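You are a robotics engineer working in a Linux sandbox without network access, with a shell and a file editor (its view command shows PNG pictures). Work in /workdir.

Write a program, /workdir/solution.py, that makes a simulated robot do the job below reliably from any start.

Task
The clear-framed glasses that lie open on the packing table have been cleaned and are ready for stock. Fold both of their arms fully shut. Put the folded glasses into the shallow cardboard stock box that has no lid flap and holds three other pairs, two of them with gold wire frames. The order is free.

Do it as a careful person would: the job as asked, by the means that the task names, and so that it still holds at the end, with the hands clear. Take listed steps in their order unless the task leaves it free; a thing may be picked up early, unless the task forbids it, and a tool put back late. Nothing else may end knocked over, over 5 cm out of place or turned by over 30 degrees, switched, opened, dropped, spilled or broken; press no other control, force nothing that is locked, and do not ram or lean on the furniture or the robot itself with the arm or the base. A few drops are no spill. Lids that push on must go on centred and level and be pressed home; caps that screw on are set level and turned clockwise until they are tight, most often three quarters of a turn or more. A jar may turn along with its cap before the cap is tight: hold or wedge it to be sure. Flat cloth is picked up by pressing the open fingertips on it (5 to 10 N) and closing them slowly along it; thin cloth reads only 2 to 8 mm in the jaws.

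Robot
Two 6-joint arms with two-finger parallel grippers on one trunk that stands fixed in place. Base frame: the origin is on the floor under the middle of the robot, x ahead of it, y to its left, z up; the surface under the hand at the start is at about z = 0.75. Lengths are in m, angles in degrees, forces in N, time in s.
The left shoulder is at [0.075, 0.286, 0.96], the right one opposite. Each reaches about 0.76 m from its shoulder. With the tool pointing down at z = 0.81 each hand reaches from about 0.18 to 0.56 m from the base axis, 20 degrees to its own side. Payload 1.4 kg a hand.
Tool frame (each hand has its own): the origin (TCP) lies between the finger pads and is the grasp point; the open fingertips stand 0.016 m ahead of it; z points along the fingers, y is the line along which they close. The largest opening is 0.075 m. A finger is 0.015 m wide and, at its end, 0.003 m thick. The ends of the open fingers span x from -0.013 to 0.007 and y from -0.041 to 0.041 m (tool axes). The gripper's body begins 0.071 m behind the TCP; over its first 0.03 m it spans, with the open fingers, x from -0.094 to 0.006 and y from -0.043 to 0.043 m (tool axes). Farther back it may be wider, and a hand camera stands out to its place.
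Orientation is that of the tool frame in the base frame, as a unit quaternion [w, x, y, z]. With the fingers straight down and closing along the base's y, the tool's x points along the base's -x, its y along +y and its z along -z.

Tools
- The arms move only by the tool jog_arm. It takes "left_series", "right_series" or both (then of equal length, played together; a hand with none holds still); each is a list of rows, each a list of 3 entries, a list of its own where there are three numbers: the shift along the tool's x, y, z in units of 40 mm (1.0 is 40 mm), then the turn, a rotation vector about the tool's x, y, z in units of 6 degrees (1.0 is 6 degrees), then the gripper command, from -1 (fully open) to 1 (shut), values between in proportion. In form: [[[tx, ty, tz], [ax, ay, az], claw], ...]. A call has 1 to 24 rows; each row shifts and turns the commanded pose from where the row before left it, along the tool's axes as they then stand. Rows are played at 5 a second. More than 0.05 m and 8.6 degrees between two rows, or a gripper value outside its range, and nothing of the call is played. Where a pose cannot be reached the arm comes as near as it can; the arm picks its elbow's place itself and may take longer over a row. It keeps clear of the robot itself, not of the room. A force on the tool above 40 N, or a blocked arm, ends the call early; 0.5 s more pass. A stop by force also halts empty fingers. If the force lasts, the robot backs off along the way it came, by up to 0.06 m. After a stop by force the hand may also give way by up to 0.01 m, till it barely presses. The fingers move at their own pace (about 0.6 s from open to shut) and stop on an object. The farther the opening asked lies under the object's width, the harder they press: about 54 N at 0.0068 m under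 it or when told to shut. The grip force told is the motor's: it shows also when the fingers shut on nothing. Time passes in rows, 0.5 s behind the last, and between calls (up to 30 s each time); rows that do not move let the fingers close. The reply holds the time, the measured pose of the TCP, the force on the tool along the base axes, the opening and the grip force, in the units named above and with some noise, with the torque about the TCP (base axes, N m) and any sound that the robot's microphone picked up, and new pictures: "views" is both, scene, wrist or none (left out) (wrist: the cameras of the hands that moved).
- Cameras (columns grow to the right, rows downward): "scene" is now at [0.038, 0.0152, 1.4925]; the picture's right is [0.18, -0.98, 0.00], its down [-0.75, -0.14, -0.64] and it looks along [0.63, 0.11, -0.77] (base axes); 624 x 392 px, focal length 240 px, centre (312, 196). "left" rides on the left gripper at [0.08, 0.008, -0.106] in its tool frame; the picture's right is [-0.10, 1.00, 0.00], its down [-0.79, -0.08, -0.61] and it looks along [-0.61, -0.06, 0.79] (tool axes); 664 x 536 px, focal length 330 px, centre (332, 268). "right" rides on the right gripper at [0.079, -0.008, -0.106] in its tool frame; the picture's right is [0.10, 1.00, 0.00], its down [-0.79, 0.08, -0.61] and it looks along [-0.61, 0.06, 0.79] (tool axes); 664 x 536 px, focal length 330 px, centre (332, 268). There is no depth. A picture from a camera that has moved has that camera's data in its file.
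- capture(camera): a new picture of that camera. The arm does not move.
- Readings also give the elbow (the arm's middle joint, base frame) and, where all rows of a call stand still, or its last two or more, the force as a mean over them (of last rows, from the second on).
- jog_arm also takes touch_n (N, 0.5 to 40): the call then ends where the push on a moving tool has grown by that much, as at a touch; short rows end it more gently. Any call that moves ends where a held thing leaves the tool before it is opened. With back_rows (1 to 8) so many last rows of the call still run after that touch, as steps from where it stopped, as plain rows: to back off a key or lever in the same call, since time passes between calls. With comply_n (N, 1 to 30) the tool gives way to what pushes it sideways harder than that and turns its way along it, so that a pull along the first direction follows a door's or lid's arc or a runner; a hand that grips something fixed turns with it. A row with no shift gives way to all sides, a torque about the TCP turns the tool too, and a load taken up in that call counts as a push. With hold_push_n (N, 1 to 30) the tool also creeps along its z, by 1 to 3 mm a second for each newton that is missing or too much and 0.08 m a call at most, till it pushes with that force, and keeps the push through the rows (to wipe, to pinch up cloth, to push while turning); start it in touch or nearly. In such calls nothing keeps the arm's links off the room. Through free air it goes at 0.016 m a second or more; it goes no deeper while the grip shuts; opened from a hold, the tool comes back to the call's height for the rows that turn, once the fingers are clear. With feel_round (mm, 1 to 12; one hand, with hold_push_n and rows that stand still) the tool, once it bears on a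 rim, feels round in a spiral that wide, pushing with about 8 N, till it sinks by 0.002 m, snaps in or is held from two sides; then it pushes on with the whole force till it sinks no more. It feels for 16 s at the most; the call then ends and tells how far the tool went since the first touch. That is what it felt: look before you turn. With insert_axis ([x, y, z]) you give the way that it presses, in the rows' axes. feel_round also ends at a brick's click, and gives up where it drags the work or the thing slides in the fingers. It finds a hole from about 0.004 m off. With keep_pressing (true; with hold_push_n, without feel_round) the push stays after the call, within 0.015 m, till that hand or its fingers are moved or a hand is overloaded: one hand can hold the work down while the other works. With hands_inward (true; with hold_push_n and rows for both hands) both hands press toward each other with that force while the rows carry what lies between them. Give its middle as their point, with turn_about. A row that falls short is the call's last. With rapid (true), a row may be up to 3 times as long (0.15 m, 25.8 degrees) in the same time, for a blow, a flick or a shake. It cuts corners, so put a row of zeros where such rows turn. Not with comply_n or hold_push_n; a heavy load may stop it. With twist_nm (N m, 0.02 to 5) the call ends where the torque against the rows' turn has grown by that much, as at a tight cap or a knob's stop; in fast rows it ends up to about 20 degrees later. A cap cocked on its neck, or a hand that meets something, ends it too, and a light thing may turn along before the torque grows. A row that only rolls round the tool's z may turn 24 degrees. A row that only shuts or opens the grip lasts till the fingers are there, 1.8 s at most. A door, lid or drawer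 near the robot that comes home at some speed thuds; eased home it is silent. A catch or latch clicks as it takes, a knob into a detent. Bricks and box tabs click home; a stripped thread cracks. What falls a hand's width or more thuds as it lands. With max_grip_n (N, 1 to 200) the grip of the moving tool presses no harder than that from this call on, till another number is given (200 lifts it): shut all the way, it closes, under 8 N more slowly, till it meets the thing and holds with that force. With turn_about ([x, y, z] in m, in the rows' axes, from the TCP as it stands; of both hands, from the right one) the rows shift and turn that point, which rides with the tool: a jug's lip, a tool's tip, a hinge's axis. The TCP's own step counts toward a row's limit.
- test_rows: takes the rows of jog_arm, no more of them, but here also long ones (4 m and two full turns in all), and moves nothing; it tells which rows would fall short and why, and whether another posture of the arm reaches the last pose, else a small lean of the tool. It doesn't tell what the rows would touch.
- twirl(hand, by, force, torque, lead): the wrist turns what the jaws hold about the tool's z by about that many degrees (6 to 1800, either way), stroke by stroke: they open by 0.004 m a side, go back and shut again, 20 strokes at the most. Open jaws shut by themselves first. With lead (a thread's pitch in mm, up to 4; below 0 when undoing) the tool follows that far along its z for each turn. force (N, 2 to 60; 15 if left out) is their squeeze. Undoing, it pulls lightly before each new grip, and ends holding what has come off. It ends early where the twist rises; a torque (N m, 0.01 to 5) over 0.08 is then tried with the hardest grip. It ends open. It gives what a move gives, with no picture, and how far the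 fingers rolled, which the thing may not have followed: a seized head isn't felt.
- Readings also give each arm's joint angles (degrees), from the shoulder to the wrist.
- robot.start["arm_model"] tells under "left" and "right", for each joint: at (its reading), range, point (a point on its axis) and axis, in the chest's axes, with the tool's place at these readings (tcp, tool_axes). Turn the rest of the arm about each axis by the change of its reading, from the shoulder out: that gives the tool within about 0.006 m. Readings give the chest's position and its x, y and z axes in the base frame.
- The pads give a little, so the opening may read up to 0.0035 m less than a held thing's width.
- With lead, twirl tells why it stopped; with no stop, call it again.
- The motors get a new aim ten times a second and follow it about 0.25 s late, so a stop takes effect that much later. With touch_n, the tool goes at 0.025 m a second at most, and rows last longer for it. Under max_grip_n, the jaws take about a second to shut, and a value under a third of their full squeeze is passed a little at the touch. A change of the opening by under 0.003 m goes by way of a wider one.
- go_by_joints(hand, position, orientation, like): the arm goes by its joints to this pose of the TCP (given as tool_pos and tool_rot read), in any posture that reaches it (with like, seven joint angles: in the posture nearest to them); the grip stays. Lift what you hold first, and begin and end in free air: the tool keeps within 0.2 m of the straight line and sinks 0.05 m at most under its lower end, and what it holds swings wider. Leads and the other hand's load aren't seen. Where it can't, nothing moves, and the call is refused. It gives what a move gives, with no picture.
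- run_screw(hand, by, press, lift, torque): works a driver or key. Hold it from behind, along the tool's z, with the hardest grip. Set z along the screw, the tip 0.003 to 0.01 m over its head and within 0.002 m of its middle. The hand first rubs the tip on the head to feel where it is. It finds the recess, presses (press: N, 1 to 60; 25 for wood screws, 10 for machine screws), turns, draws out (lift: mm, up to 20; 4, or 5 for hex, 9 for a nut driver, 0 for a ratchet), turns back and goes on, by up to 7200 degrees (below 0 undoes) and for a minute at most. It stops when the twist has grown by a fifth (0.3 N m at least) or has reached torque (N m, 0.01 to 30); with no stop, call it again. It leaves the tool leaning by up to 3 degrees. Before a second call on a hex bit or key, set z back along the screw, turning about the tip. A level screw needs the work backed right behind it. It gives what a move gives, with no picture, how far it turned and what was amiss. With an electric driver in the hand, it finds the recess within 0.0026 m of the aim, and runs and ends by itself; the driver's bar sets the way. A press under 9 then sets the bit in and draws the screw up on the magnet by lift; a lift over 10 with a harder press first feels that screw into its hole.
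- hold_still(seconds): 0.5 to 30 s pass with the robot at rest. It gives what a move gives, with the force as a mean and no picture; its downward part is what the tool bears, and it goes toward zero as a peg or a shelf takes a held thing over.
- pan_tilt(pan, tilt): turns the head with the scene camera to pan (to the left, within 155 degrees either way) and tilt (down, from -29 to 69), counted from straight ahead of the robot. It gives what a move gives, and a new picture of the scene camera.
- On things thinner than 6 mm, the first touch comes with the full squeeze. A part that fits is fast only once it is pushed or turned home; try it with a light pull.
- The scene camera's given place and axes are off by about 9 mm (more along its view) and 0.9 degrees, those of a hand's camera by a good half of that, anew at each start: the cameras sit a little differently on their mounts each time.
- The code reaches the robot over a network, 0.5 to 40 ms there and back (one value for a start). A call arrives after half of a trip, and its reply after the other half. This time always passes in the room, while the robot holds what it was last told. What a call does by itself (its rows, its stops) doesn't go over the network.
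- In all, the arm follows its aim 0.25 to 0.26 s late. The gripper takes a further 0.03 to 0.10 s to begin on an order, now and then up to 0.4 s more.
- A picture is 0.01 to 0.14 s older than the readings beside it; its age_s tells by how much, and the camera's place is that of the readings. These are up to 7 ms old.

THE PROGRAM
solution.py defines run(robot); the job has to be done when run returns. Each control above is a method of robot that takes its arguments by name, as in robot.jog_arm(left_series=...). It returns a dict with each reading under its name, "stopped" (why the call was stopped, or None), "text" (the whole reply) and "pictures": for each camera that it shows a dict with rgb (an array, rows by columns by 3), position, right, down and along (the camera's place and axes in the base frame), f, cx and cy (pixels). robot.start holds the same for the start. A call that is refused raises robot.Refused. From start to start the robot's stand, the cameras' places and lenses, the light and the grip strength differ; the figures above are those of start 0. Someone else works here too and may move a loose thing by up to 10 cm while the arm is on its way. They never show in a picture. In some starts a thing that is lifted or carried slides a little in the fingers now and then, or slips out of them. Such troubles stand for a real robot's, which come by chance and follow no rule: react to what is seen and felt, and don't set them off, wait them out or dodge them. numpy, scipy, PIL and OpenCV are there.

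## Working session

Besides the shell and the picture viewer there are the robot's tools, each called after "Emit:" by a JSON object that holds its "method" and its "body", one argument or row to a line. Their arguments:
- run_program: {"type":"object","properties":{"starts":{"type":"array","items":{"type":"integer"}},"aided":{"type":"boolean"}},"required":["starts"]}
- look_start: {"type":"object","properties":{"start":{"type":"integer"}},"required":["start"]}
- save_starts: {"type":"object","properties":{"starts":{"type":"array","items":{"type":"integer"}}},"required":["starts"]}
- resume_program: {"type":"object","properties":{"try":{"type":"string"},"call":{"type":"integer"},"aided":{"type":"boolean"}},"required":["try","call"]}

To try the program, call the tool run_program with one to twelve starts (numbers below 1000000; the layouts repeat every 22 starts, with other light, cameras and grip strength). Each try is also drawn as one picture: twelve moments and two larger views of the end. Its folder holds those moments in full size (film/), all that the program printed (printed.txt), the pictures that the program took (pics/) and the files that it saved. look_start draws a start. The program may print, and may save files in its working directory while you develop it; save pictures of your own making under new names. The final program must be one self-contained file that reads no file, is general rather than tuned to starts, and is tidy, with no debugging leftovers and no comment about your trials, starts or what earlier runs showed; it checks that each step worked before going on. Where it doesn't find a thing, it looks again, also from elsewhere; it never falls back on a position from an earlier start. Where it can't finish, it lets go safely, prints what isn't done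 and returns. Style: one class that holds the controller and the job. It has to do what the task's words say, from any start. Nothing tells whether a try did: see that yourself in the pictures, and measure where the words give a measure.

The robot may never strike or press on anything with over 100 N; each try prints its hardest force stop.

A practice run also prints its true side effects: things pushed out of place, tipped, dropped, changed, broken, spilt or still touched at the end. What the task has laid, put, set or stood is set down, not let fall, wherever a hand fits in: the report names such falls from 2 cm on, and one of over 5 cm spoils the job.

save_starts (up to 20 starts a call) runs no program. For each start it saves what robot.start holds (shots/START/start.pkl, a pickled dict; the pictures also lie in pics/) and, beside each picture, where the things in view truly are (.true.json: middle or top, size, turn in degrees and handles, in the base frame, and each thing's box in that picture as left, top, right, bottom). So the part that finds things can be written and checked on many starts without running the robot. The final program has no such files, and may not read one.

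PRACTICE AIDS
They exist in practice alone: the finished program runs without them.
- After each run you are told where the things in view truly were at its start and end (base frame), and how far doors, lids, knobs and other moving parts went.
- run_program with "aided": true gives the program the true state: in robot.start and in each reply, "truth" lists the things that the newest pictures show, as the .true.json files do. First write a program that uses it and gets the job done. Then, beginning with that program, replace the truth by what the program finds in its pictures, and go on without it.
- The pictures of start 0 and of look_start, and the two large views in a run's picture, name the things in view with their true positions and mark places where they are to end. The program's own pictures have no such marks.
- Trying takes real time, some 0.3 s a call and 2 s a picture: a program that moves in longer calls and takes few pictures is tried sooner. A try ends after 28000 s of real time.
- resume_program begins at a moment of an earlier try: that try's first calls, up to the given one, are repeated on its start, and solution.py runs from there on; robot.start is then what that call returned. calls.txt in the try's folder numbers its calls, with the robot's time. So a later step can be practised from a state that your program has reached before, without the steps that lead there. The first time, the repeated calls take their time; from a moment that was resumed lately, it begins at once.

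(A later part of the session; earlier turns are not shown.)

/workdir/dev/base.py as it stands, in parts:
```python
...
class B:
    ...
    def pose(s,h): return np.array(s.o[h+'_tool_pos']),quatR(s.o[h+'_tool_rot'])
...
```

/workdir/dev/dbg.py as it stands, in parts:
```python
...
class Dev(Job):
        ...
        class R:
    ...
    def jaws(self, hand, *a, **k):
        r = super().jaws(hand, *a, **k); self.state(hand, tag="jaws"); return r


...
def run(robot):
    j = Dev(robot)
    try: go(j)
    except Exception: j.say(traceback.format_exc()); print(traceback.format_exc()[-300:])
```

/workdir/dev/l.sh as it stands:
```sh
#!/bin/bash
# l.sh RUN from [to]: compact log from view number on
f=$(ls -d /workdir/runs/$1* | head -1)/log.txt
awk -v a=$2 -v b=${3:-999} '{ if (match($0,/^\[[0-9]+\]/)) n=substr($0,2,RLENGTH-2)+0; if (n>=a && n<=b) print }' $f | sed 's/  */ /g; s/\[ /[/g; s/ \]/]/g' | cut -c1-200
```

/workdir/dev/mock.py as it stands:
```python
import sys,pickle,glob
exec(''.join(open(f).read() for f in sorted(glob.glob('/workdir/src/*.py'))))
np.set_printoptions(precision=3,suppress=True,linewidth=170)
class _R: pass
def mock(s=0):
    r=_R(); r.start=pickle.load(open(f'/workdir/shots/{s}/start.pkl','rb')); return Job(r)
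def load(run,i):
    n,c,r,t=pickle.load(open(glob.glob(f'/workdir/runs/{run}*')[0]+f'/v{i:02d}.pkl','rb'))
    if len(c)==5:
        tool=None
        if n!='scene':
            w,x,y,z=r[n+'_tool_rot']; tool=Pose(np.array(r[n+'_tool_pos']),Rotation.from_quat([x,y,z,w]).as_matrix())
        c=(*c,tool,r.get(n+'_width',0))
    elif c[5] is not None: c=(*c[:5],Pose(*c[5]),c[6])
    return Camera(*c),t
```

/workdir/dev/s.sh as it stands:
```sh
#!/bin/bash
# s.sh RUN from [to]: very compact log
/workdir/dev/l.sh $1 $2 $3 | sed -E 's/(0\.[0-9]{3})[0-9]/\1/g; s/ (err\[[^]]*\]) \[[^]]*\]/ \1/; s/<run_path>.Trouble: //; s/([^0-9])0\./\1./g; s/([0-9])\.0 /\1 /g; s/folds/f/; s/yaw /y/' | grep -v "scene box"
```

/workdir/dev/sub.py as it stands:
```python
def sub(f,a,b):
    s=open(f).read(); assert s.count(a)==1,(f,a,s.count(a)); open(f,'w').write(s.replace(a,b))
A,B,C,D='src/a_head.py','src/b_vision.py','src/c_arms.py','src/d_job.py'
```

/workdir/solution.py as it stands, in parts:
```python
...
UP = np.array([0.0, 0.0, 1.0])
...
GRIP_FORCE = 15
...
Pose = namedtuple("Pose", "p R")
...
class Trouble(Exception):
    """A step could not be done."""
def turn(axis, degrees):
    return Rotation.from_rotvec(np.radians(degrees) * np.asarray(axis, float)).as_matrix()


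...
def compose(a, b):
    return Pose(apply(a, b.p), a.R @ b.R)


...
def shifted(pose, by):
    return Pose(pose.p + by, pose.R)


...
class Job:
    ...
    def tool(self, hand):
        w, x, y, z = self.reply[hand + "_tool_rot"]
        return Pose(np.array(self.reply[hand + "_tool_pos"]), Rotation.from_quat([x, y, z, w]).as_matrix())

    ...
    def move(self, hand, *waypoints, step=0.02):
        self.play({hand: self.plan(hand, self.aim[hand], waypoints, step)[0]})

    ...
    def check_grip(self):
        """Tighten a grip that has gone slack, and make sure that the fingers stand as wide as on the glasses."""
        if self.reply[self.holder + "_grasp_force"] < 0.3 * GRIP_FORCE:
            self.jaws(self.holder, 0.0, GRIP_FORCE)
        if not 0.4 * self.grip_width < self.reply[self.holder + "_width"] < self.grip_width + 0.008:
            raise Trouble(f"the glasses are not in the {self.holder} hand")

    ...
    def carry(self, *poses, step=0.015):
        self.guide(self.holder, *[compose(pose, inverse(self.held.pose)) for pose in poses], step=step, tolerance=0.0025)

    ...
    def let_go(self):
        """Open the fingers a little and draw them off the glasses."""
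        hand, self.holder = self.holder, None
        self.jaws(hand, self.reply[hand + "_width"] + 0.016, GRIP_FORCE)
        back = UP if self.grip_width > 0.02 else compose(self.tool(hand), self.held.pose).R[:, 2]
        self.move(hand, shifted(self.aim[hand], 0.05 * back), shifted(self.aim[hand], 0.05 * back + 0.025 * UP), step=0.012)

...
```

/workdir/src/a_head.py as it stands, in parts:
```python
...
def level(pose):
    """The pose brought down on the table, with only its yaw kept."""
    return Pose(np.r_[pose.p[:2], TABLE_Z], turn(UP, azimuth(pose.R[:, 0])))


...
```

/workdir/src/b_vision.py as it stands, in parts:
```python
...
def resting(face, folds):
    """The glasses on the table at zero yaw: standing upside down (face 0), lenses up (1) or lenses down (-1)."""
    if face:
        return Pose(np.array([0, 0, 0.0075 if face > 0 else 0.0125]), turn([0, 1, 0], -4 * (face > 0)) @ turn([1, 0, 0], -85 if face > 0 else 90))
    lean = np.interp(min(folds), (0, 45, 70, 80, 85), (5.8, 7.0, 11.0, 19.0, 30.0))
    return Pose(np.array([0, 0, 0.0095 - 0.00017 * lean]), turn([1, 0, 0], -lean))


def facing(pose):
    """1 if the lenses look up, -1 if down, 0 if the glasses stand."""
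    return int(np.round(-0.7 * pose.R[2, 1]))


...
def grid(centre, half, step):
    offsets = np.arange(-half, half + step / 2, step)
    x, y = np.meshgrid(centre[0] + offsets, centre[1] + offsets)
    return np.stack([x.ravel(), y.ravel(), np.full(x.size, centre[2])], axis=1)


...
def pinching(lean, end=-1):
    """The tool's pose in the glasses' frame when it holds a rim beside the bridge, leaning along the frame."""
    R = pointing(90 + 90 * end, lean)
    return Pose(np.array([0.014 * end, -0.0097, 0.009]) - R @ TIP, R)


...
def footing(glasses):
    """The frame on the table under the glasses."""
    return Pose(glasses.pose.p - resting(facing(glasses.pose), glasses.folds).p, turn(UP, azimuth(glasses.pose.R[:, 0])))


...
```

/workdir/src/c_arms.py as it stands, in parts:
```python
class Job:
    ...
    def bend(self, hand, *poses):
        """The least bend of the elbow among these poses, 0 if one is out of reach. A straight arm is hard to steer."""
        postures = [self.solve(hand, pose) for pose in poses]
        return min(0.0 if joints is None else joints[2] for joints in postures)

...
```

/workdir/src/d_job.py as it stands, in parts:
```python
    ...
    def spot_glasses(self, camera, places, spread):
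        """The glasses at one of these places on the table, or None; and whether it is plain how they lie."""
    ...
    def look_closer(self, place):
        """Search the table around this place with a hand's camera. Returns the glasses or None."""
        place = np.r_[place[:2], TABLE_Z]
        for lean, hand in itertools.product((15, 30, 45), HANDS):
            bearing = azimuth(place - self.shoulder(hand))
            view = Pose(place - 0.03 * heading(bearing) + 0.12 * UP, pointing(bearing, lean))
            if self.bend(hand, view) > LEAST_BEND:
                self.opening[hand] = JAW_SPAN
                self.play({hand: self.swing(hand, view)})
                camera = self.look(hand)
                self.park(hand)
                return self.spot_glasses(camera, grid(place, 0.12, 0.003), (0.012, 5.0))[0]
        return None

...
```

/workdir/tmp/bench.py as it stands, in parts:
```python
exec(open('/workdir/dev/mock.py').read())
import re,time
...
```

View /workdir/tmp/a.png

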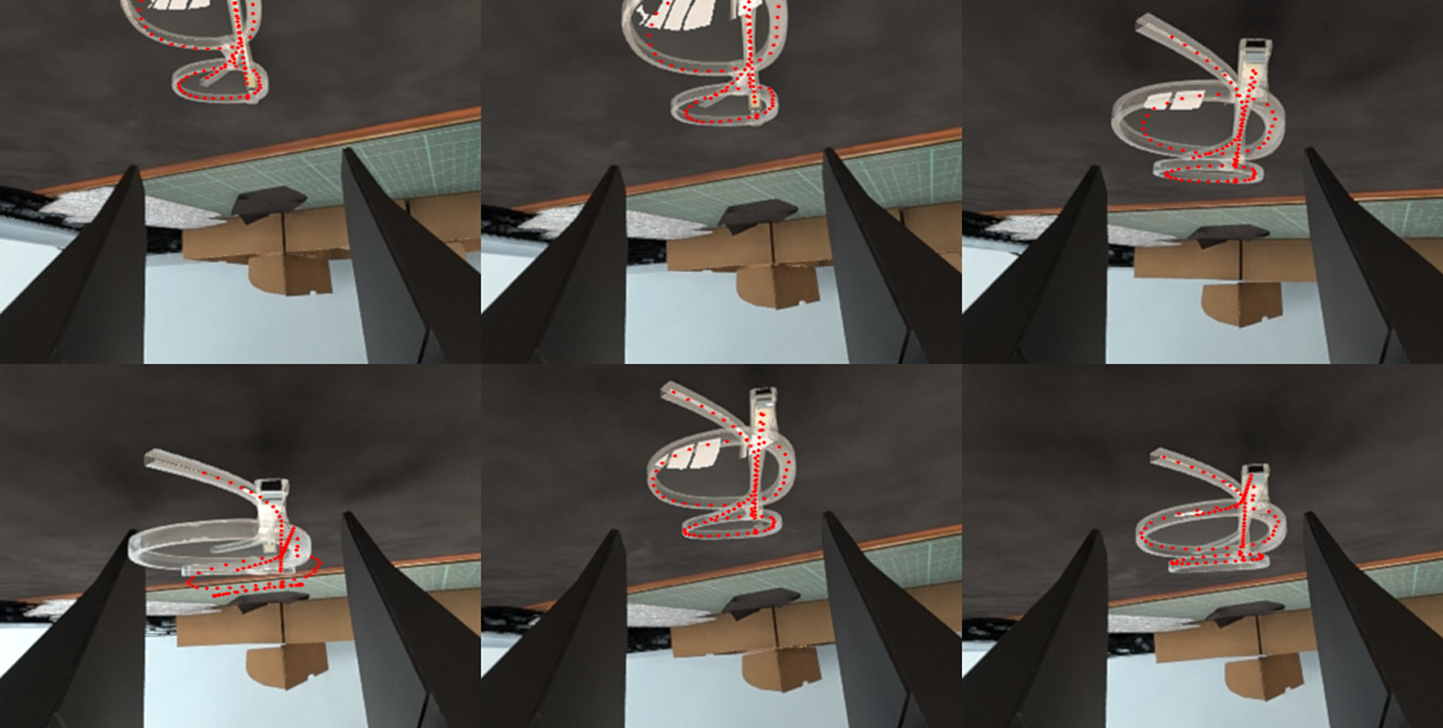

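```bash
cd /workdir && python3 - <<'E'
exec(open('dev/sub.py').read())
sub(D,'self.grip_width + 0.008:','self.grip_width + 0.012:')
E
cat > dev/e14.py <<'E'

def go(j):
    """Lay the folded glasses lenses down once, then go on as usual."""
    down = j.put_down
    def put_down(pose):
        j.put_down = down
        tipped = compose(shifted(pose, 0.022 * UP), Pose(np.zeros(3), turn([1, 0, 0], 30 + 42)))
        j.carry(tipped, step=0.02)
        j.let_go()
        raise Trouble("dev: laid lenses down")
    j.put_down = put_down
    j.run()
E
cat src/*.py dev/dbg.py dev/e14.py > solution.py
```

```text
(no output)
```

Emit:
{"method": "run_program", "body": {
  "starts": [22,27],
  "aided": true
}}

```text
start 22: the program ran to its end; ended at 372 s after 306 calls; force stops 0; side effects: none; picture: runs/036_start22/film.png
truly, at the start (base frame, m): right temple arm middle [0.559, -0.068, 0.758], turned to 0.5 degrees (shut 88.0, open 0.0); left temple arm middle [0.477, -0.164, 0.757], turned to 4.0 degrees (shut 85.0, open 0.0); clear glasses middle [0.568, -0.16, 0.773], turned -129.0 degrees; left stock box top [0.694, 0.086, 0.753], turned -135.0 degrees; gold wire glasses middle [0.636, 0.144, 0.766], turned -133.0 degrees
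truly, at the end (base frame, m): right temple arm middle [0.652, 0.066, 0.777], turned to 87.6 degrees (shut 88.0, open 0.0); left temple arm middle [0.646, 0.073, 0.771], turned to 85.0 degrees (shut 85.0, open 0.0); clear glasses middle [0.655, 0.075, 0.783], turned 132.0 degrees; left stock box top [0.694, 0.086, 0.753], turned -135.0 degrees; clear plastic bag middle [0.458, -0.55, 0.758], its own corners [[0.398, -0.456, 0.759], [0.348, -0.533, 0.762], [0.523, -0.647, 0.753], [0.573, -0.57, 0.759]], 100% lying open; clear plastic bag middle [0.477, -0.529, 0.753], its own corners [[0.426, -0.429, 0.755], [0.369, -0.5, 0.751], [0.532, -0.633, 0.751], [0.589, -0.561, 0.755]], 100% lying open; clear plastic bag middle [0.461, -0.551, 0.755], its own corners [[0.386, -0.468, 0.754], [0.351, -0.551, 0.764], [0.54, -0.637, 0.753], [0.578, -0.553, 0.759]], 100% lying open; clear plastic bag middle [0.483, -0.578, 0.761], its own corners [[0.4, -0.505, 0.761], [0.373, -0.592, 0.765], [0.571, -0.655, 0.761], [0.599, -0.567, 0.762]], 100% lying open; black mailer pile middle [0.364, -0.64, 0.758], turned -142.0 degrees
truly, parts that move: right temple arm turns from 88 (shut) to 0 (open) degrees: 0.5 at the start, 0.5 to 87.7 on the way, 87.6 at the end; left temple arm turns from 85 (shut) to 0 (open) degrees: 4 at the start, 4 to 85 on the way, 85 at the end; left temple arm turns from 85 (shut) to 0 (open) degrees: 4 at the start, 4 to 4 on the way, 4 at the end; corner tab turns from 0 (shut) to 90 (open) degrees: 0 at the start, 0 to 0 on the way, 0 at the end; corner tab turns from 0 (shut) to 90 (open) degrees: 5 at the start, 0 to 5 on the way, 5 at the end; box near end wall turns from 0 (shut) to 90 (open) degrees: 3 at the start, 0 to 3 on the way, 0 at the end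; box front wall turns from 0 (shut) to 90 (open) degrees: 0 at the start, 0 to 0 on the way, 0 at the end; box front wall turns from 0 (shut) to 90 (open) degrees: -0 at the start, -0 to -0 on the way, -0 at the end
Trouble: the right hand cannot reach [ 0.499 -0.082  0.791].
The glasses are folded and lie in the stock box.

start 27: the program ran to its end; ended at 314 s after 275 calls; force stops 0; side effects: none; picture: runs/036_start27/film.png
truly, at the start (base frame, m): right temple arm middle [0.559, 0.003, 0.758], turned to 0.5 degrees (shut 88.0, open 0.0); left temple arm middle [0.477, -0.093, 0.757], turned to 4.0 degrees (shut 85.0, open 0.0); clear glasses middle [0.568, -0.089, 0.773], turned -129.0 degrees; left stock box top [0.694, 0.156, 0.753], turned -135.0 degrees; clear plastic bag middle [0.477, -0.458, 0.753], its own corners [[0.426, -0.358, 0.755], [0.369, -0.429, 0.751], [0.532, -0.562, 0.751], [0.589, -0.491, 0.755]], 100% lying open; clear plastic bag middle [0.458, -0.479, 0.758], its own corners [[0.398, -0.385, 0.759], [0.348, -0.462, 0.762], [0.523, -0.576, 0.753], [0.573, -0.5, 0.759]], 100% lying open; clear plastic bag middle [0.461, -0.48, 0.755], its own corners [[0.386, -0.397, 0.754], [0.351, -0.48, 0.764], [0.54, -0.566, 0.753], [0.578, -0.482, 0.759]], 100% lying open
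truly, at the end (base frame, m): right temple arm middle [0.654, 0.136, 0.777], turned to 87.7 degrees (shut 88.0, open 0.0); left temple arm middle [0.648, 0.143, 0.771], turned to 85.0 degrees (shut 85.0, open 0.0); clear glasses middle [0.656, 0.145, 0.783], turned 131.0 degrees; left stock box top [0.694, 0.156, 0.753], turned -135.0 degrees; clear plastic bag middle [0.458, -0.479, 0.758], its own corners [[0.398, -0.385, 0.759], [0.348, -0.462, 0.762], [0.523, -0.576, 0.753], [0.573, -0.5, 0.759]], 100% lying open; clear plastic bag middle [0.461, -0.48, 0.755], its own corners [[0.386, -0.397, 0.754], [0.351, -0.48, 0.764], [0.54, -0.566, 0.753], [0.578, -0.482, 0.759]], 100% lying open; clear plastic bag middle [0.477, -0.458, 0.753], its own corners [[0.426, -0.358, 0.755], [0.369, -0.429, 0.751], [0.532, -0.562, 0.751], [0.589, -0.491, 0.755]], 100% lying open; clear plastic bag middle [0.483, -0.508, 0.761], its own corners [[0.4, -0.434, 0.761], [0.373, -0.521, 0.765], [0.571, -0.584, 0.761], [0.599, -0.497, 0.762]], 100% lying open; black mailer pile middle [0.364, -0.569, 0.758], turned -142.0 degrees; black mailer bag middle [0.323, -0.61, 0.77], its own corners [[0.292, -0.441, 0.77], [0.174, -0.525, 0.771], [0.359, -0.786, 0.77], [0.477, -0.702, 0.771]], 100% lying open; black mailer bag middle [0.321, -0.607, 0.767], its own corners [[0.282, -0.44, 0.767], [0.168, -0.529, 0.767], [0.365, -0.781, 0.767], [0.479, -0.691, 0.768]], 100% lying open; black lens cloth middle [0.62, -0.411, 0.754], its own corners [[0.607, -0.321, 0.752], [0.628, -0.398, 0.753], [0.624, -0.494, 0.769], [0.629, -0.417, 0.753]], 73% lying open
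truly, parts that move: right temple arm turns from 88 (shut) to 0 (open) degrees: 0.5 at the start, 0.5 to 87.7 on the way, 87.7 at the end; left temple arm turns from 85 (shut) to 0 (open) degrees: 4 at the start, 4 to 85 on the way, 85 at the end; right temple arm turns from 88 (shut) to 0 (open) degrees: 0.5 at the start, 0.5 to 0.5 on the way, 0.5 at the end; corner tab turns from 0 (shut) to 90 (open) degrees: 0 at the start, 0 to 0 on the way, 0 at the end; corner tab turns from 0 (shut) to 90 (open) degrees: 5 at the start, 0 to 5 on the way, 5 at the end; box near end wall turns from 0 (shut) to 90 (open) degrees: 3 at the start, 0 to 3 on the way, 0 at the end; right temple arm turns from 88 (shut) to 0 (open) degrees: 87.6 at the start, 87.6 to 87.6 on the way, 87.6 at the end; box front wall turns from 0 (shut) to 90 (open) degrees: 0 at the start, 0 to 0 on the way, 0 at the end
Trouble: the right hand cannot reach [ 0.512 -0.046  0.799].
The glasses are folded and lie in the stock box.
```

```bash
cd /workdir; dev/s.sh 036_start22 32 70 | grep -v -E '^ (left|right) p' | cut -c1-165
```

```text
[32] t119.4 left p[.480 -.080 .785] y55.7 z[.13 -.04 .99] x-.04 f[87.9 89.5] sup[.88 1. 1.] 87 | G[.487, -.08, .796] y-129 t98 l=85 r=87.7
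[33] t120.6 right p[.482 -.074 .778] y47.1 z[.15 -.15 .98] x.01 f[82.9 86.7] sup[.91 1. .67] 33 | G[.487, -.08, .796] y-129 t98 l=85 r=87.7
[33] t120.6 right slid p[.475 -.081 .774] y52.7 z[.33 .08 .94] x-.27 f[83.3 85.9] sup[1. 1. .73] 41 | G[.487, -.08, .796] y-129 t98 l=85 r=87.7
!! the right hand cannot reach [.499 -.082 .791]
 jaws right p[.470 -.095 .780] err[.8 2.1 5.3] lead[. . .] F[-1.6, .3, 2.7] w.019 g.0 
[34] t151.2 scene [38, 68, 27, 37] p[.483 -.067 .753] y58.9 z[-.42 .28 .86] x-.03 f[84.9 86.6] sup[.97 .96 .83] 68 | G[.473, -.077, .768] y-122 t59 l=85 r=87.6
[35] t166.4 scene [70, 92, 40, 39] p[.472 -.081 .759] y56.9 z[-.38 .34 .86] x-.09 f[83.9 88.4] sup[.92 1. 1.] 92 | G[.473, -.077, .768] y-122 t59 l=85 r=87.6
[36] t176.6 right p[.478 -.084 .750] y58.4 z[-.41 .27 .87] x-.02 f[83.8 88.] sup[1. .96 1.] 104 | G[.473, -.077, .768] y-122 t59 l=85 r=87.6
[37] t180.1 right p[.478 -.084 .751] y58 z[-.41 .27 .87] x-.02 f[83.9 88.] sup[1. .92 1.] 105 | G[.473, -.077, .768] y-122 t59 l=85 r=87.6
[38] t182.9 right p[.478 -.083 .752] y57.6 z[-.4 .28 .87] x-.02 f[83.8 88.1] sup[1. 1. 1.] 108 | G[.473, -.077, .768] y-122 t59 l=85 r=87.6
[39] t197.4 scene [-12, 44, 76, 58] p[.471 -.054 .758] y59.9 z[-.87 .5 .04] x.05 f[82.1 86.8] sup[.98 1. 1.] 76 | G[.451, -.065, .763] y-120 t5 l=85 r=87.6
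[40] t209.6 right p[.461 -.072 .757] y60.1 z[-.87 .5 -.01] x.04 f[82.8 90.1] sup[1. 1. 1.] 90 | G[.451, -.065, .763] y-120 t5 l=85 r=87.6
[41] t212.3 right p[.462 -.073 .757] y59.9 z[-.86 .5 -.02] x.05 f[82.7 89.8] sup[1. 1. 1.] 88 | G[.451, -.065, .763] y-120 t5 l=85 r=87.6
[42] t215.4 right p[.462 -.071 .756] y60 z[-.86 .5 -.02] x.06 f[83.1 89.3] sup[1. 1. 1.] 83 | G[.451, -.065, .763] y-120 t5 l=85 r=87.6
[43] t218.2 right p[.462 -.071 .757] y59.9 z[-.86 .5 -.02] x.05 f[84.4 89.1] sup[1. 1. 1.] 78 | G[.451, -.065, .763] y-120 t5 l=85 r=87.6
 jaws right p[.431 -.096 .768] err[.6 .3 2.4] lead[. . .] F[-.8, .1, 1.0] w.045 g15.4 
[44] t222.5 right p[.463 -.070 .756] y58.8 z[-.85 .52 -.02] x.06 f[84.5 88.9] sup[1. 1. 1.] 72 | G[.451, -.064, .763] y-121 t5 l=85 r=87.6
[45] t225.1 right p[.462 -.070 .770] y58.9 z[-.86 .52 -.02] x.06 f[84.6 88.9] sup[1. 1. 1.] 71 | G[.45, -.065, .777] y-121 t5 l=84.9 r=87.6
 jaws right p[.458 -.041 .770] err[2.7 1.8 7.1] lead[. . .] F[-.1, -1.1, 2.9] w.061 g.0 
[46] t245.1 scene [52, 62, 99, 92] p[.487 -.058 .758] y-37.1 z[.59 .8 .12] x.05 f[83.1 88.1] sup[1. 1. 1.] 99 | G[.487, -.065, .763] y141 t5 l=85 r=87.7
[47] t261.1 scene [48, 62, 99, 56] p[.478 -.077 .753] y-37.7 z[.61 .79 .11] x.04 f[88. 90.1] sup[1. 1. 1.] 99 | G[.487, -.065, .763] y141 t5 l=85 r=87.7
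[48] t271 left p[.476 -.079 .761] y-38.9 z[.63 .77 -.06] x.07 f[82.7 89.9] sup[1. 1. 1.] 91 | G[.487, -.065, .763] y141 t5 l=85 r=87.7
[49] t275.2 left p[.478 -.077 .762] y-38.4 z[.62 .78 -.07] x.07 f[83.3 90.3] sup[1. 1. 1.] 88 | G[.487, -.065, .763] y141 t5 l=85 r=87.7
[50] t277.5 left p[.478 -.077 .762] y-38.7 z[.63 .77 -.08] x.07 f[83. 89.9] sup[1. 1. 1.] 82 | G[.487, -.065, .763] y141 t5 l=85 r=87.7
[51] t280.5 left p[.478 -.076 .762] y-38.7 z[.63 .77 -.07] x.08 f[84. 89.3] sup[1. 1. 1.] 83 | G[.487, -.065, .763] y141 t5 l=85 r=87.7
 jaws left p[.458 -.041 .771] err[1.1 -.5 5.8] lead[. . .] F[-2.2, 2.3, .5] w.045 g14.9 
[52] t285.4 left p[.479 -.077 .761] y-39.8 z[.64 .76 -.07] x.08 f[82.7 89.] sup[1. 1. 1.] 70 | G[.489, -.064, .763] y140 t5 l=85 r=87.6
[53] t288.1 left p[.479 -.076 .776] y-39.8 z[.64 .76 -.06] x.08 f[82.3 88.9] sup[1. 1. 1.] 69 | G[.488, -.064, .776] y140 t4 l=84.9 r=87.6
 jaws left p[.457 -.039 .773] err[1.8 -1.9 8.4] lead[. . .] F[.8, -.3, 1.0] w.061 g.0 
[54] t304.6 scene [68, 66, 99, 78] p[.487 -.055 .758] y-40.8 z[.65 .76 .09] x.04 f[82.9 89.9] sup[1. 1. 1.] 99 | G[.487, -.063, .763] y137 t5 l=85 r=87.6
[55] t319.8 left p[.476 -.077 .762] y-44 z[.7 .71 -.07] x.08 f[83.1 89.4] sup[1. 1. 1.] 86 | G[.487, -.063, .763] y137 t5 l=85 r=87.6
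[56] t324.8 left p[.477 -.078 .761] y-43.9 z[.7 .71 -.07] x.08 f[83.5 88.9] sup[1. 1. 1.] 83 | G[.487, -.063, .763] y137 t5 l=85 r=87.6
[57] t327.2 left p[.475 -.076 .761] y-44 z[.7 .72 -.04] x.08 f[83.8 88.9] sup[1. 1. 1.] 72 | G[.487, -.063, .763] y137 t5 l=85 r=87.6
[58] t330.8 left p[.479 -.079 .763] y-42.6 z[.68 .73 -.11] x.07 f[79.3 88.1] sup[1. 1. 1.] 64 | G[.487, -.063, .763] y137 t5 l=85 r=87.6
 jaws left p[.462 -.040 .770] err[-.4 -1.1 5.3] lead[. . .] F[-2.1, .4, 2.8] w.045 g14.2 
[59] t335.7 left p[.481 -.077 .762] y-42.3 z[.67 .73 -.11] x.06 f[80.7 87.6] sup[.97 1. 1.] 53 | G[.487, -.064, .763] y137 t5 l=85 r=87.6
[60] t338.2 left p[.481 -.077 .776] y-42.2 z[.68 .73 -.08] x.08 f[80. 88.2] sup[1. 1. 1.] 51 | G[.487, -.063, .776] y137 t5 l=84.9 r=87.6
[61] t341.4 left p[.480 -.076 .844] y-42.2 z[.67 .73 -.1] x.07 f[81.7 87.6] sup[1. 1. 1.] 50 | G[.486, -.063, .844] y137 t5 l=84.9 r=87.5
[62] t348 left p[.579 .165 .841] y-44.2 z[.7 .72 .01] x-.01 f[81.8 87.4] sup[.98 1. 1.] 52 | G[.584, .178, .845] y135 t4 l=84.7 r=87.4
[62] left box p[.693 .081 .754] y-46.2 z[-.01 .05 1.] sup .97 | [[.694, .086, .753]]
[63] t352.4 left p[.641 .071 .833] y-46.2 z[.72 .69 -.] x.04 f[82.1 87.8] sup[1. 1. 1.] 51 | G[.648, .087, .836] y133 t3 l=84.5 r=87.4
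[63] left box p[.693 .081 .752] y-45.7 z[.01 .04 1.] sup .79 | [[.694, .086, .753]]
 jaws left p[.631 .101 .800] err[1.1 1.8 9.7] lead[. . .] F[-1.8, .0, -.3] w.061 g.1 
[64] left box p[.694 .083 .754] y-44.9 z[. .04 1.] sup .89 | [[.694, .086, .753]]
[64] t363.4 inspect p[.645 .066 .784] y-48.7 z[.75 .66 .09] x.06 f[84.4 89.] sup[1. 1. 1.] 88 | G[.655, .075, .783] y132 t6 l=85 r=87.6
```

```bash
cd /workdir && python3 - <<'E'
exec(open('dev/sub.py').read())
sub(D,'''                return self.spot_glasses(camera, grid(place, 0.12, 0.003), (0.012, 5.0))[0]
''','''                seen = self.spot_glasses(camera, grid(place, 0.12, 0.003), (0.012, 5.0))[0]
                return seen and seen._replace(pose=compose(level(footing(seen)), resting(facing(seen.pose), seen.folds)))
''')
exec(open('/workdir/dev/mock.py').read())
j=mock(0)
for yaw in range(-90,50,15):
    print(yaw,[round(j.bend('right',compose(Pose(np.array([.48,-.11,.785]),turn(UP,yaw)@turn([1,0,0],r)),pinching(15)))) for r in (10,30,45,55,65)])
E
```

```text
-90 [0, 0, 0, 0, 0]
-75 [91, 119, 135, 142, 145]
-60 [95, 123, 138, 145, 148]
-45 [97, 123, 137, 143, 145]
-30 [98, 119, 131, 136, 138]
-15 [97, 113, 121, 125, 127]
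0 [94, 103, 107, 109, 110]
15 [89, 91, 89, 87, 84]
30 [84, 75, 65, 55, 37]
45 [77, 56, 0, 0, 0]
```

```bash
cd /workdir && cat > dev/e14.py <<'E'

def go(j):
    """Lay the folded glasses lenses down once, then go on as usual."""
    down = j.put_down
    def put_down(pose):
        j.put_down = down
        j.carry(Pose(pose.p + 0.03 * UP, turn(UP, 15)), Pose(pose.p + 0.018 * UP, turn(UP, 15) @ turn([1, 0, 0], 52)), step=0.02)
        hand, j.holder = j.holder, None
        j.jaws(hand, 0.012, GRIP_FORCE)
        t = j.tool(hand)
        j.move(hand, shifted(t, -0.06 * t.R[:, 2] * [1, 1, 0.2]), step=0.012)
        raise Trouble("dev: laid lenses down")
    j.put_down = put_down
    j.run()
E
cat src/*.py dev/dbg.py dev/e14.py > solution.py
```

```text
(no output)
```

Emit:
{"method": "run_program", "body": {
  "starts": [22,20],
  "aided": true
}}

```text
start 22: the program ran to its end; ended at 237 s after 211 calls; force stops 0; side effects: none; picture: runs/037_start22/film.png
truly, at the start (base frame, m): right temple arm middle [0.559, -0.068, 0.758], turned to 0.5 degrees (shut 88.0, open 0.0); left temple arm middle [0.477, -0.164, 0.757], turned to 4.0 degrees (shut 85.0, open 0.0); clear glasses middle [0.568, -0.16, 0.773], turned -129.0 degrees; left stock box top [0.694, 0.086, 0.753], turned -135.0 degrees; gold wire glasses middle [0.636, 0.144, 0.766], turned -133.0 degrees
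truly, at the end (base frame, m): right temple arm middle [0.66, 0.066, 0.784], turned to 87.7 degrees (shut 88.0, open 0.0); left temple arm middle [0.652, 0.073, 0.789], turned to 85.0 degrees (shut 85.0, open 0.0); clear glasses middle [0.651, 0.064, 0.777], turned 134.0 degrees; left stock box top [0.694, 0.086, 0.753], turned -135.0 degrees; clear plastic bag middle [0.458, -0.55, 0.758], its own corners [[0.398, -0.456, 0.759], [0.348, -0.533, 0.762], [0.523, -0.647, 0.753], [0.573, -0.57, 0.759]], 100% lying open; clear plastic bag middle [0.477, -0.529, 0.753], its own corners [[0.426, -0.429, 0.755], [0.369, -0.5, 0.751], [0.532, -0.633, 0.751], [0.589, -0.561, 0.755]], 100% lying open; clear plastic bag middle [0.461, -0.551, 0.755], its own corners [[0.386, -0.468, 0.754], [0.351, -0.551, 0.764], [0.54, -0.637, 0.753], [0.578, -0.553, 0.759]], 100% lying open; clear plastic bag middle [0.483, -0.578, 0.761], its own corners [[0.4, -0.505, 0.761], [0.373, -0.592, 0.765], [0.571, -0.655, 0.761], [0.599, -0.567, 0.762]], 100% lying open; black mailer pile middle [0.364, -0.64, 0.758], turned -142.0 degrees
truly, parts that move: right temple arm turns from 88 (shut) to 0 (open) degrees: 0.5 at the start, 0.4 to 87.7 on the way, 87.7 at the end; left temple arm turns from 85 (shut) to 0 (open) degrees: 4 at the start, 4 to 85 on the way, 85 at the end; left temple arm turns from 85 (shut) to 0 (open) degrees: 4 at the start, 4 to 4 on the way, 4 at the end; corner tab turns from 0 (shut) to 90 (open) degrees: 0 at the start, 0 to 0 on the way, 0 at the end; corner tab turns from 0 (shut) to 90 (open) degrees: 5 at the start, 0 to 5 on the way, 5 at the end; box near end wall turns from 0 (shut) to 90 (open) degrees: 3 at the start, 0 to 3 on the way, 0 at the end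; box front wall turns from 0 (shut) to 90 (open) degrees: 0 at the start, 0 to 0 on the way, 0 at the end; box front wall turns from 0 (shut) to 90 (open) degrees: -0 at the start, -0 to -0 on the way, -0 at the end
Trouble: dev: laid lenses down.
The glasses are folded and lie in the stock box.

start 20: the program ran to its end; ended at 215 s after 199 calls; force stops 0; side effects: none; picture: runs/037_start20/film.png
truly, at the start (base frame, m): right temple arm middle [0.489, 0.003, 0.758], turned to 0.5 degrees (shut 88.0, open 0.0); left temple arm middle [0.406, -0.093, 0.757], turned to 4.0 degrees (shut 85.0, open 0.0); clear glasses middle [0.498, -0.089, 0.773], turned -130.0 degrees; left stock box top [0.623, 0.156, 0.753], turned -135.0 degrees; gold wire glasses middle [0.565, 0.214, 0.766], turned -133.0 degrees; left temple arm middle [0.57, 0.204, 0.755], turned to 85.0 degrees (shut 85.0, open 0.0); right temple arm middle [0.576, 0.212, 0.761], turned to 87.6 degrees (shut 88.0, open 0.0); clear plastic bag middle [0.406, -0.458, 0.753], its own corners [[0.356, -0.358, 0.755], [0.298, -0.429, 0.751], [0.461, -0.562, 0.751], [0.518, -0.491, 0.755]], 100% lying open; gold pilot sunglasses middle [0.615, 0.165, 0.766], turned -137.0 degrees; cutting mat middle [0.597, -0.335, 0.751], turned -135.0 degrees; clear plastic bag middle [0.387, -0.479, 0.758], its own corners [[0.327, -0.385, 0.759], [0.277, -0.462, 0.762], [0.452, -0.576, 0.753], [0.503, -0.5, 0.759]], 100% lying open; left stock box middle [0.623, 0.156, 0.779], turned -135.0 degrees; clear plastic bag middle [0.39, -0.48, 0.755], its own corners [[0.315, -0.397, 0.754], [0.28, -0.481, 0.764], [0.47, -0.566, 0.753], [0.507, -0.482, 0.759]], 100% lying open; black lens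 cloth middle [0.55, -0.411, 0.754], its own corners [[0.536, -0.321, 0.752], [0.557, -0.398, 0.753], [0.553, -0.494, 0.769], [0.558, -0.417, 0.753]], 73% lying open
truly, at the end (base frame, m): right temple arm middle [0.593, 0.144, 0.785], turned to 87.7 degrees (shut 88.0, open 0.0); left temple arm middle [0.586, 0.152, 0.79], turned to 85.0 degrees (shut 85.0, open 0.0); clear glasses middle [0.584, 0.143, 0.778], turned 132.0 degrees; left stock box top [0.623, 0.156, 0.753], turned -135.0 degrees; clear plastic bag middle [0.387, -0.479, 0.758], its own corners [[0.327, -0.385, 0.759], [0.277, -0.462, 0.762], [0.452, -0.576, 0.753], [0.503, -0.5, 0.759]], 100% lying open; clear plastic bag middle [0.406, -0.458, 0.753], its own corners [[0.356, -0.358, 0.755], [0.298, -0.429, 0.751], [0.461, -0.562, 0.751], [0.518, -0.491, 0.755]], 100% lying open; clear plastic bag middle [0.39, -0.48, 0.755], its own corners [[0.315, -0.397, 0.754], [0.28, -0.481, 0.764], [0.47, -0.566, 0.753], [0.507, -0.482, 0.759]], 100% lying open; clear plastic bag middle [0.412, -0.508, 0.761], its own corners [[0.329, -0.434, 0.761], [0.302, -0.521, 0.765], [0.5, -0.584, 0.761], [0.528, -0.497, 0.762]], 100% lying open; black lens cloth middle [0.55, -0.411, 0.754], its own corners [[0.536, -0.321, 0.752], [0.557, -0.398, 0.753], [0.553, -0.494, 0.769], [0.558, -0.417, 0.753]], 73% lying open; black mailer pile middle [0.294, -0.569, 0.758], turned -142.0 degrees; black mailer bag middle [0.252, -0.61, 0.77], its own corners [[0.221, -0.441, 0.77], [0.103, -0.525, 0.771], [0.288, -0.786, 0.77], [0.406, -0.702, 0.771]], 100% lying open; black mailer bag middle [0.25, -0.607, 0.767], its own corners [[0.211, -0.44, 0.767], [0.097, -0.529, 0.767], [0.294, -0.781, 0.767], [0.408, -0.692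, 0.768]], 100% lying open; cutting mat middle [0.597, -0.335, 0.751], turned -135.0 degrees; pink square glasses middle [0.582, -0.571, 0.768], turned -135.0 degrees; right stock box flap middle [0.677, -0.549, 0.841], turned to -3.0 degrees (shut 90.0, open 0.0); gold wire glasses middle [0.565, 0.214, 0.766], turned -133.0 degrees
truly, parts that move: right temple arm turns from 88 (shut) to 0 (open) degrees: 0.5 at the start, 0.5 to 0.5 on the way, 0.5 at the end; left temple arm turns from 85 (shut) to 0 (open) degrees: 4 at the start, 4 to 4 on the way, 4 at the end; left temple arm turns from 85 (shut) to 0 (open) degrees: 85 at the start, 85 to 85 on the way, 85 at the end; right temple arm turns from 88 (shut) to 0 (open) degrees: 87.6 at the start, 87.6 to 87.6 on the way, 87.6 at the end; right temple arm turns from 88 (shut) to 0 (open) degrees: 0.5 at the start, 0.5 to 87.7 on the way, 87.7 at the end; left temple arm turns from 85 (shut) to 0 (open) degrees: 4 at the start, 4 to 85 on the way, 85 at the end; right stock box flap turns from 90 (shut) to 0 (open) degrees: -3 at the start, -3 to -3 on the way, -3 at the end; corner tab turns from 0 (shut) to 90 (open) degrees: 0 at the start, 0 to 0 on the way, 0 at the end
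Trouble: dev: laid lenses down.
The glasses are folded and lie in the stock box.
```

```bash
cd /workdir; for s in 22 20; do dev/s.sh 037_start$s 33 70 | grep -v -E '^ (left|right) p' | cut -c1-165; done
```

```text
[33] t123.1 right p[.480 -.074 .773] y47.7 z[.13 -.12 .98] x.01 f[81.6 85.4] sup[1. .92 .67] 32 | G[.483, -.083, .795] y-130 t99 l=85 r=87.7
[33] t123.1 right slid p[.471 -.084 .775] y52.1 z[.33 .08 .94] x-.27 f[82.9 85.9] sup[1. 1. .8] 38 | G[.483, -.083, .795] y-130 t99 l=85 r=87.7
 jaws right p[.466 -.106 .769] err[-2.6 -.3 1.] lead[. . .] F[-.3, -.3, -.1] w.011 g.0 
!! dev: laid lenses down
[34] t155.1 scene [44, 73, 90, 97] p[.476 -.075 .760] y12.1 z[.21 -.98 -.03] x-.01 f[86.2 85.9] sup[1. 1. 1.] 97 | G[.468, -.105, .758] y-169 t180 l=85 r=87.7
[35] t171.4 scene [50, 34, 66, 99] p[.463 -.094 .765] y11.4 z[.2 -.98 -.01] x-.10 f[85.5 84.3] sup[1. 1. 1.] 99 | G[.468, -.105, .758] y-169 t180 l=85 r=87.7
[36] t181.2 left p[.464 -.094 .764] y11 z[.19 -.98 .03] x-.03 f[85. 86.9] sup[1. 1. 1.] 83 | G[.468, -.105, .758] y-169 t180 l=85 r=87.7
[37] t183.9 left p[.465 -.092 .764] y10.7 z[.19 -.98 .04] x-.03 f[84.7 87.] sup[.98 1. 1.] 74 | G[.468, -.105, .758] y-169 t180 l=85 r=87.7
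[38] t187 left p[.466 -.092 .763] y10.7 z[.19 -.98 .03] x-.02 f[84.4 87.2] sup[1. 1. 1.] 72 | G[.468, -.105, .758] y-169 t180 l=85 r=87.7
[39] t189.9 left p[.466 -.093 .762] y11.8 z[.21 -.98 .07] x-.02 f[84.4 87.6] sup[1. 1. 1.] 62 | G[.468, -.105, .758] y-169 t180 l=85 r=87.7
 jaws left p[.430 -.116 .771] err[.2 .4 .7] lead[. . .] F[-.6, .7, .5] w.044 g12.9 
[40] t195 left p[.467 -.095 .763] y14.1 z[.24 -.97 .04] x-.02 f[84.5 88.1] sup[1. 1. 1.] 59 | G[.469, -.107, .758] y-167 t180 l=85 r=87.7
[41] t199.7 left p[.466 -.094 .776] y13.8 z[.24 -.97 .03] x-.02 f[84.4 88.1] sup[1. 1. 1.] 59 | G[.468, -.105, .771] y-166 t179 l=85 r=87.7
[42] t202.9 left p[.466 -.092 .844] y13.6 z[.23 -.97 .03] x-.02 f[84.4 88.] sup[1. 1. 1.] 58 | G[.468, -.105, .838] y-166 t179 l=85 r=87.7
[43] t211.4 left p[.599 .184 .845] y-43.2 z[-.68 -.73 -.04] x-.01 f[83.9 87.7] sup[1. 1. 1.] 56 | G[.59, .177, .841] y138 t175 l=85 r=87.7
[43] left box p[.691 .082 .753] y-45.5 z[. .04 1.] sup .90 | [[.694, .086, .753]]
[44] t219.7 left p[.660 .090 .834] y-43.9 z[-.69 -.72 -.01] x.01 f[84.6 88.2] sup[1. 1. 1.] 58 | G[.651, .081, .828] y137 t177 l=85 r=87.7
[44] left box p[.693 .083 .752] y-45.5 z[-.01 .03 1.] sup .80 | [[.694, .086, .753]]
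 jaws left p[.631 .102 .798] err[2.2 2.9 7.2] lead[. . .] F[-2.0, .5, 1.7] w.060 g.0 
[45] left box p[.693 .082 .754] y-45 z[. .03 1.] sup .92 | [[.694, .086, .753]]
[45] t229.1 inspect p[.659 .072 .787] y-45.8 z[-.71 -.69 -.13] x.03 f[85.6 87.4] sup[1. 1. 1.] 87 | G[.651, .064, .777] y134 t171 l=85 r=87.7
[33] t116.6 right p[.481 -.079 .774] y46.9 z[.16 -.15 .98] x.00 f[82.6 87.6] sup[.87 1. .92] 35 | G[.483, -.093, .789] y-132 t100 l=85 r=87.7
 jaws right p[.469 -.103 .780] err[-.2 1.4 3.1] lead[. . .] F[-4.5, 1.3, 1.6] w.011 g.3 
!! dev: laid lenses down
[34] t147.2 scene [16, 49, 84, 99] p[.464 -.087 .762] y7 z[.12 -.99 -.02] x-.05 f[86.9 86.4] sup[1. 1. 1.] 99 | G[.477, -.098, .758] y-171 t180 l=85 r=87.7
[35] t160.6 left p[.472 -.096 .772] y6.6 z[.12 -.99 -.01] x.01 f[85. 87.] sup[1. 1. 1.] 86 | G[.477, -.098, .758] y-171 t180 l=85 r=87.7
[36] t163.3 left p[.469 -.097 .773] y6.5 z[.11 -.99 -.01] x.01 f[84.8 87.1] sup[.98 1. 1.] 72 | G[.477, -.098, .758] y-171 t180 l=85 r=87.7
[37] t166.6 left p[.469 -.098 .772] y6.3 z[.11 -.99 -.] x.01 f[84.3 86.8] sup[1. 1. 1.] 67 | G[.477, -.098, .758] y-171 t180 l=85 r=87.7
[38] t168.8 left p[.469 -.098 .772] y6.2 z[.11 -.99 -.01] x.01 f[84.4 87.4] sup[1. 1. 1.] 63 | G[.477, -.098, .758] y-171 t180 l=85 r=87.7
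 jaws left p[.431 -.120 .777] err[4.7 -5.3 11.8] lead[. . .] F[-.6, 1.9, 4.0] w.044 g13.9 
[39] t174.1 left p[.472 -.103 .773] y5.6 z[.1 -.99 -.03] x.01 f[84.6 88.2] sup[1. 1. 1.] 60 | G[.481, -.103, .758] y-173 t179 l=85 r=87.6
[40] t177.5 left p[.471 -.104 .788] y5.8 z[.1 -.99 -.04] x.01 f[84.6 88.2] sup[1. 1. 1.] 53 | G[.479, -.103, .773] y-173 t178 l=85 r=87.7
[41] t184.1 left p[.470 -.105 .848] y6.3 z[.11 -.99 -.03] x.01 f[84.4 88.4] sup[1. 1. 1.] 52 | G[.477, -.107, .832] y-173 t179 l=85 r=87.7
[42] t192.9 left p[.513 .229 .844] y-45.7 z[-.72 -.7 -.03] x-.01 f[84.8 88.6] sup[1. 1. 1.] 58 | G[.503, .221, .84] y135 t178 l=85 r=87.7
[42] left box p[.628 .155 .752] y-46.9 z[-.05 -.03 1.] sup .89 | [[.623, .156, .753]]
[43] t197.7 left p[.596 .157 .831] y-47.1 z[-.73 -.68 -.09] x.01 f[84.7 88.1] sup[1. 1. 1.] 56 | G[.586, .154, .824] y134 t178 l=85 r=87.7
[43] left box p[.624 .154 .755] y-46.4 z[-.04 -.03 1.] sup .85 | [[.623, .156, .753]]
 jaws left p[.561 .172 .797] err[-1.9 3.3 1.4] lead[. . .] F[-3.6, .6, 1.5] w.060 g.0 
[44] left box p[.628 .158 .752] y-47.1 z[-.04 -.03 1.] sup .89 | [[.623, .156, .753]]
[44] t207.5 inspect p[.598 .153 .784] y-50.2 z[-.76 -.62 -.2] x-.02 f[85.1 87.5] sup[1. 1. 1.] 86 | G[.584, .143, .778] y132 t172 l=85 r=87.7
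```

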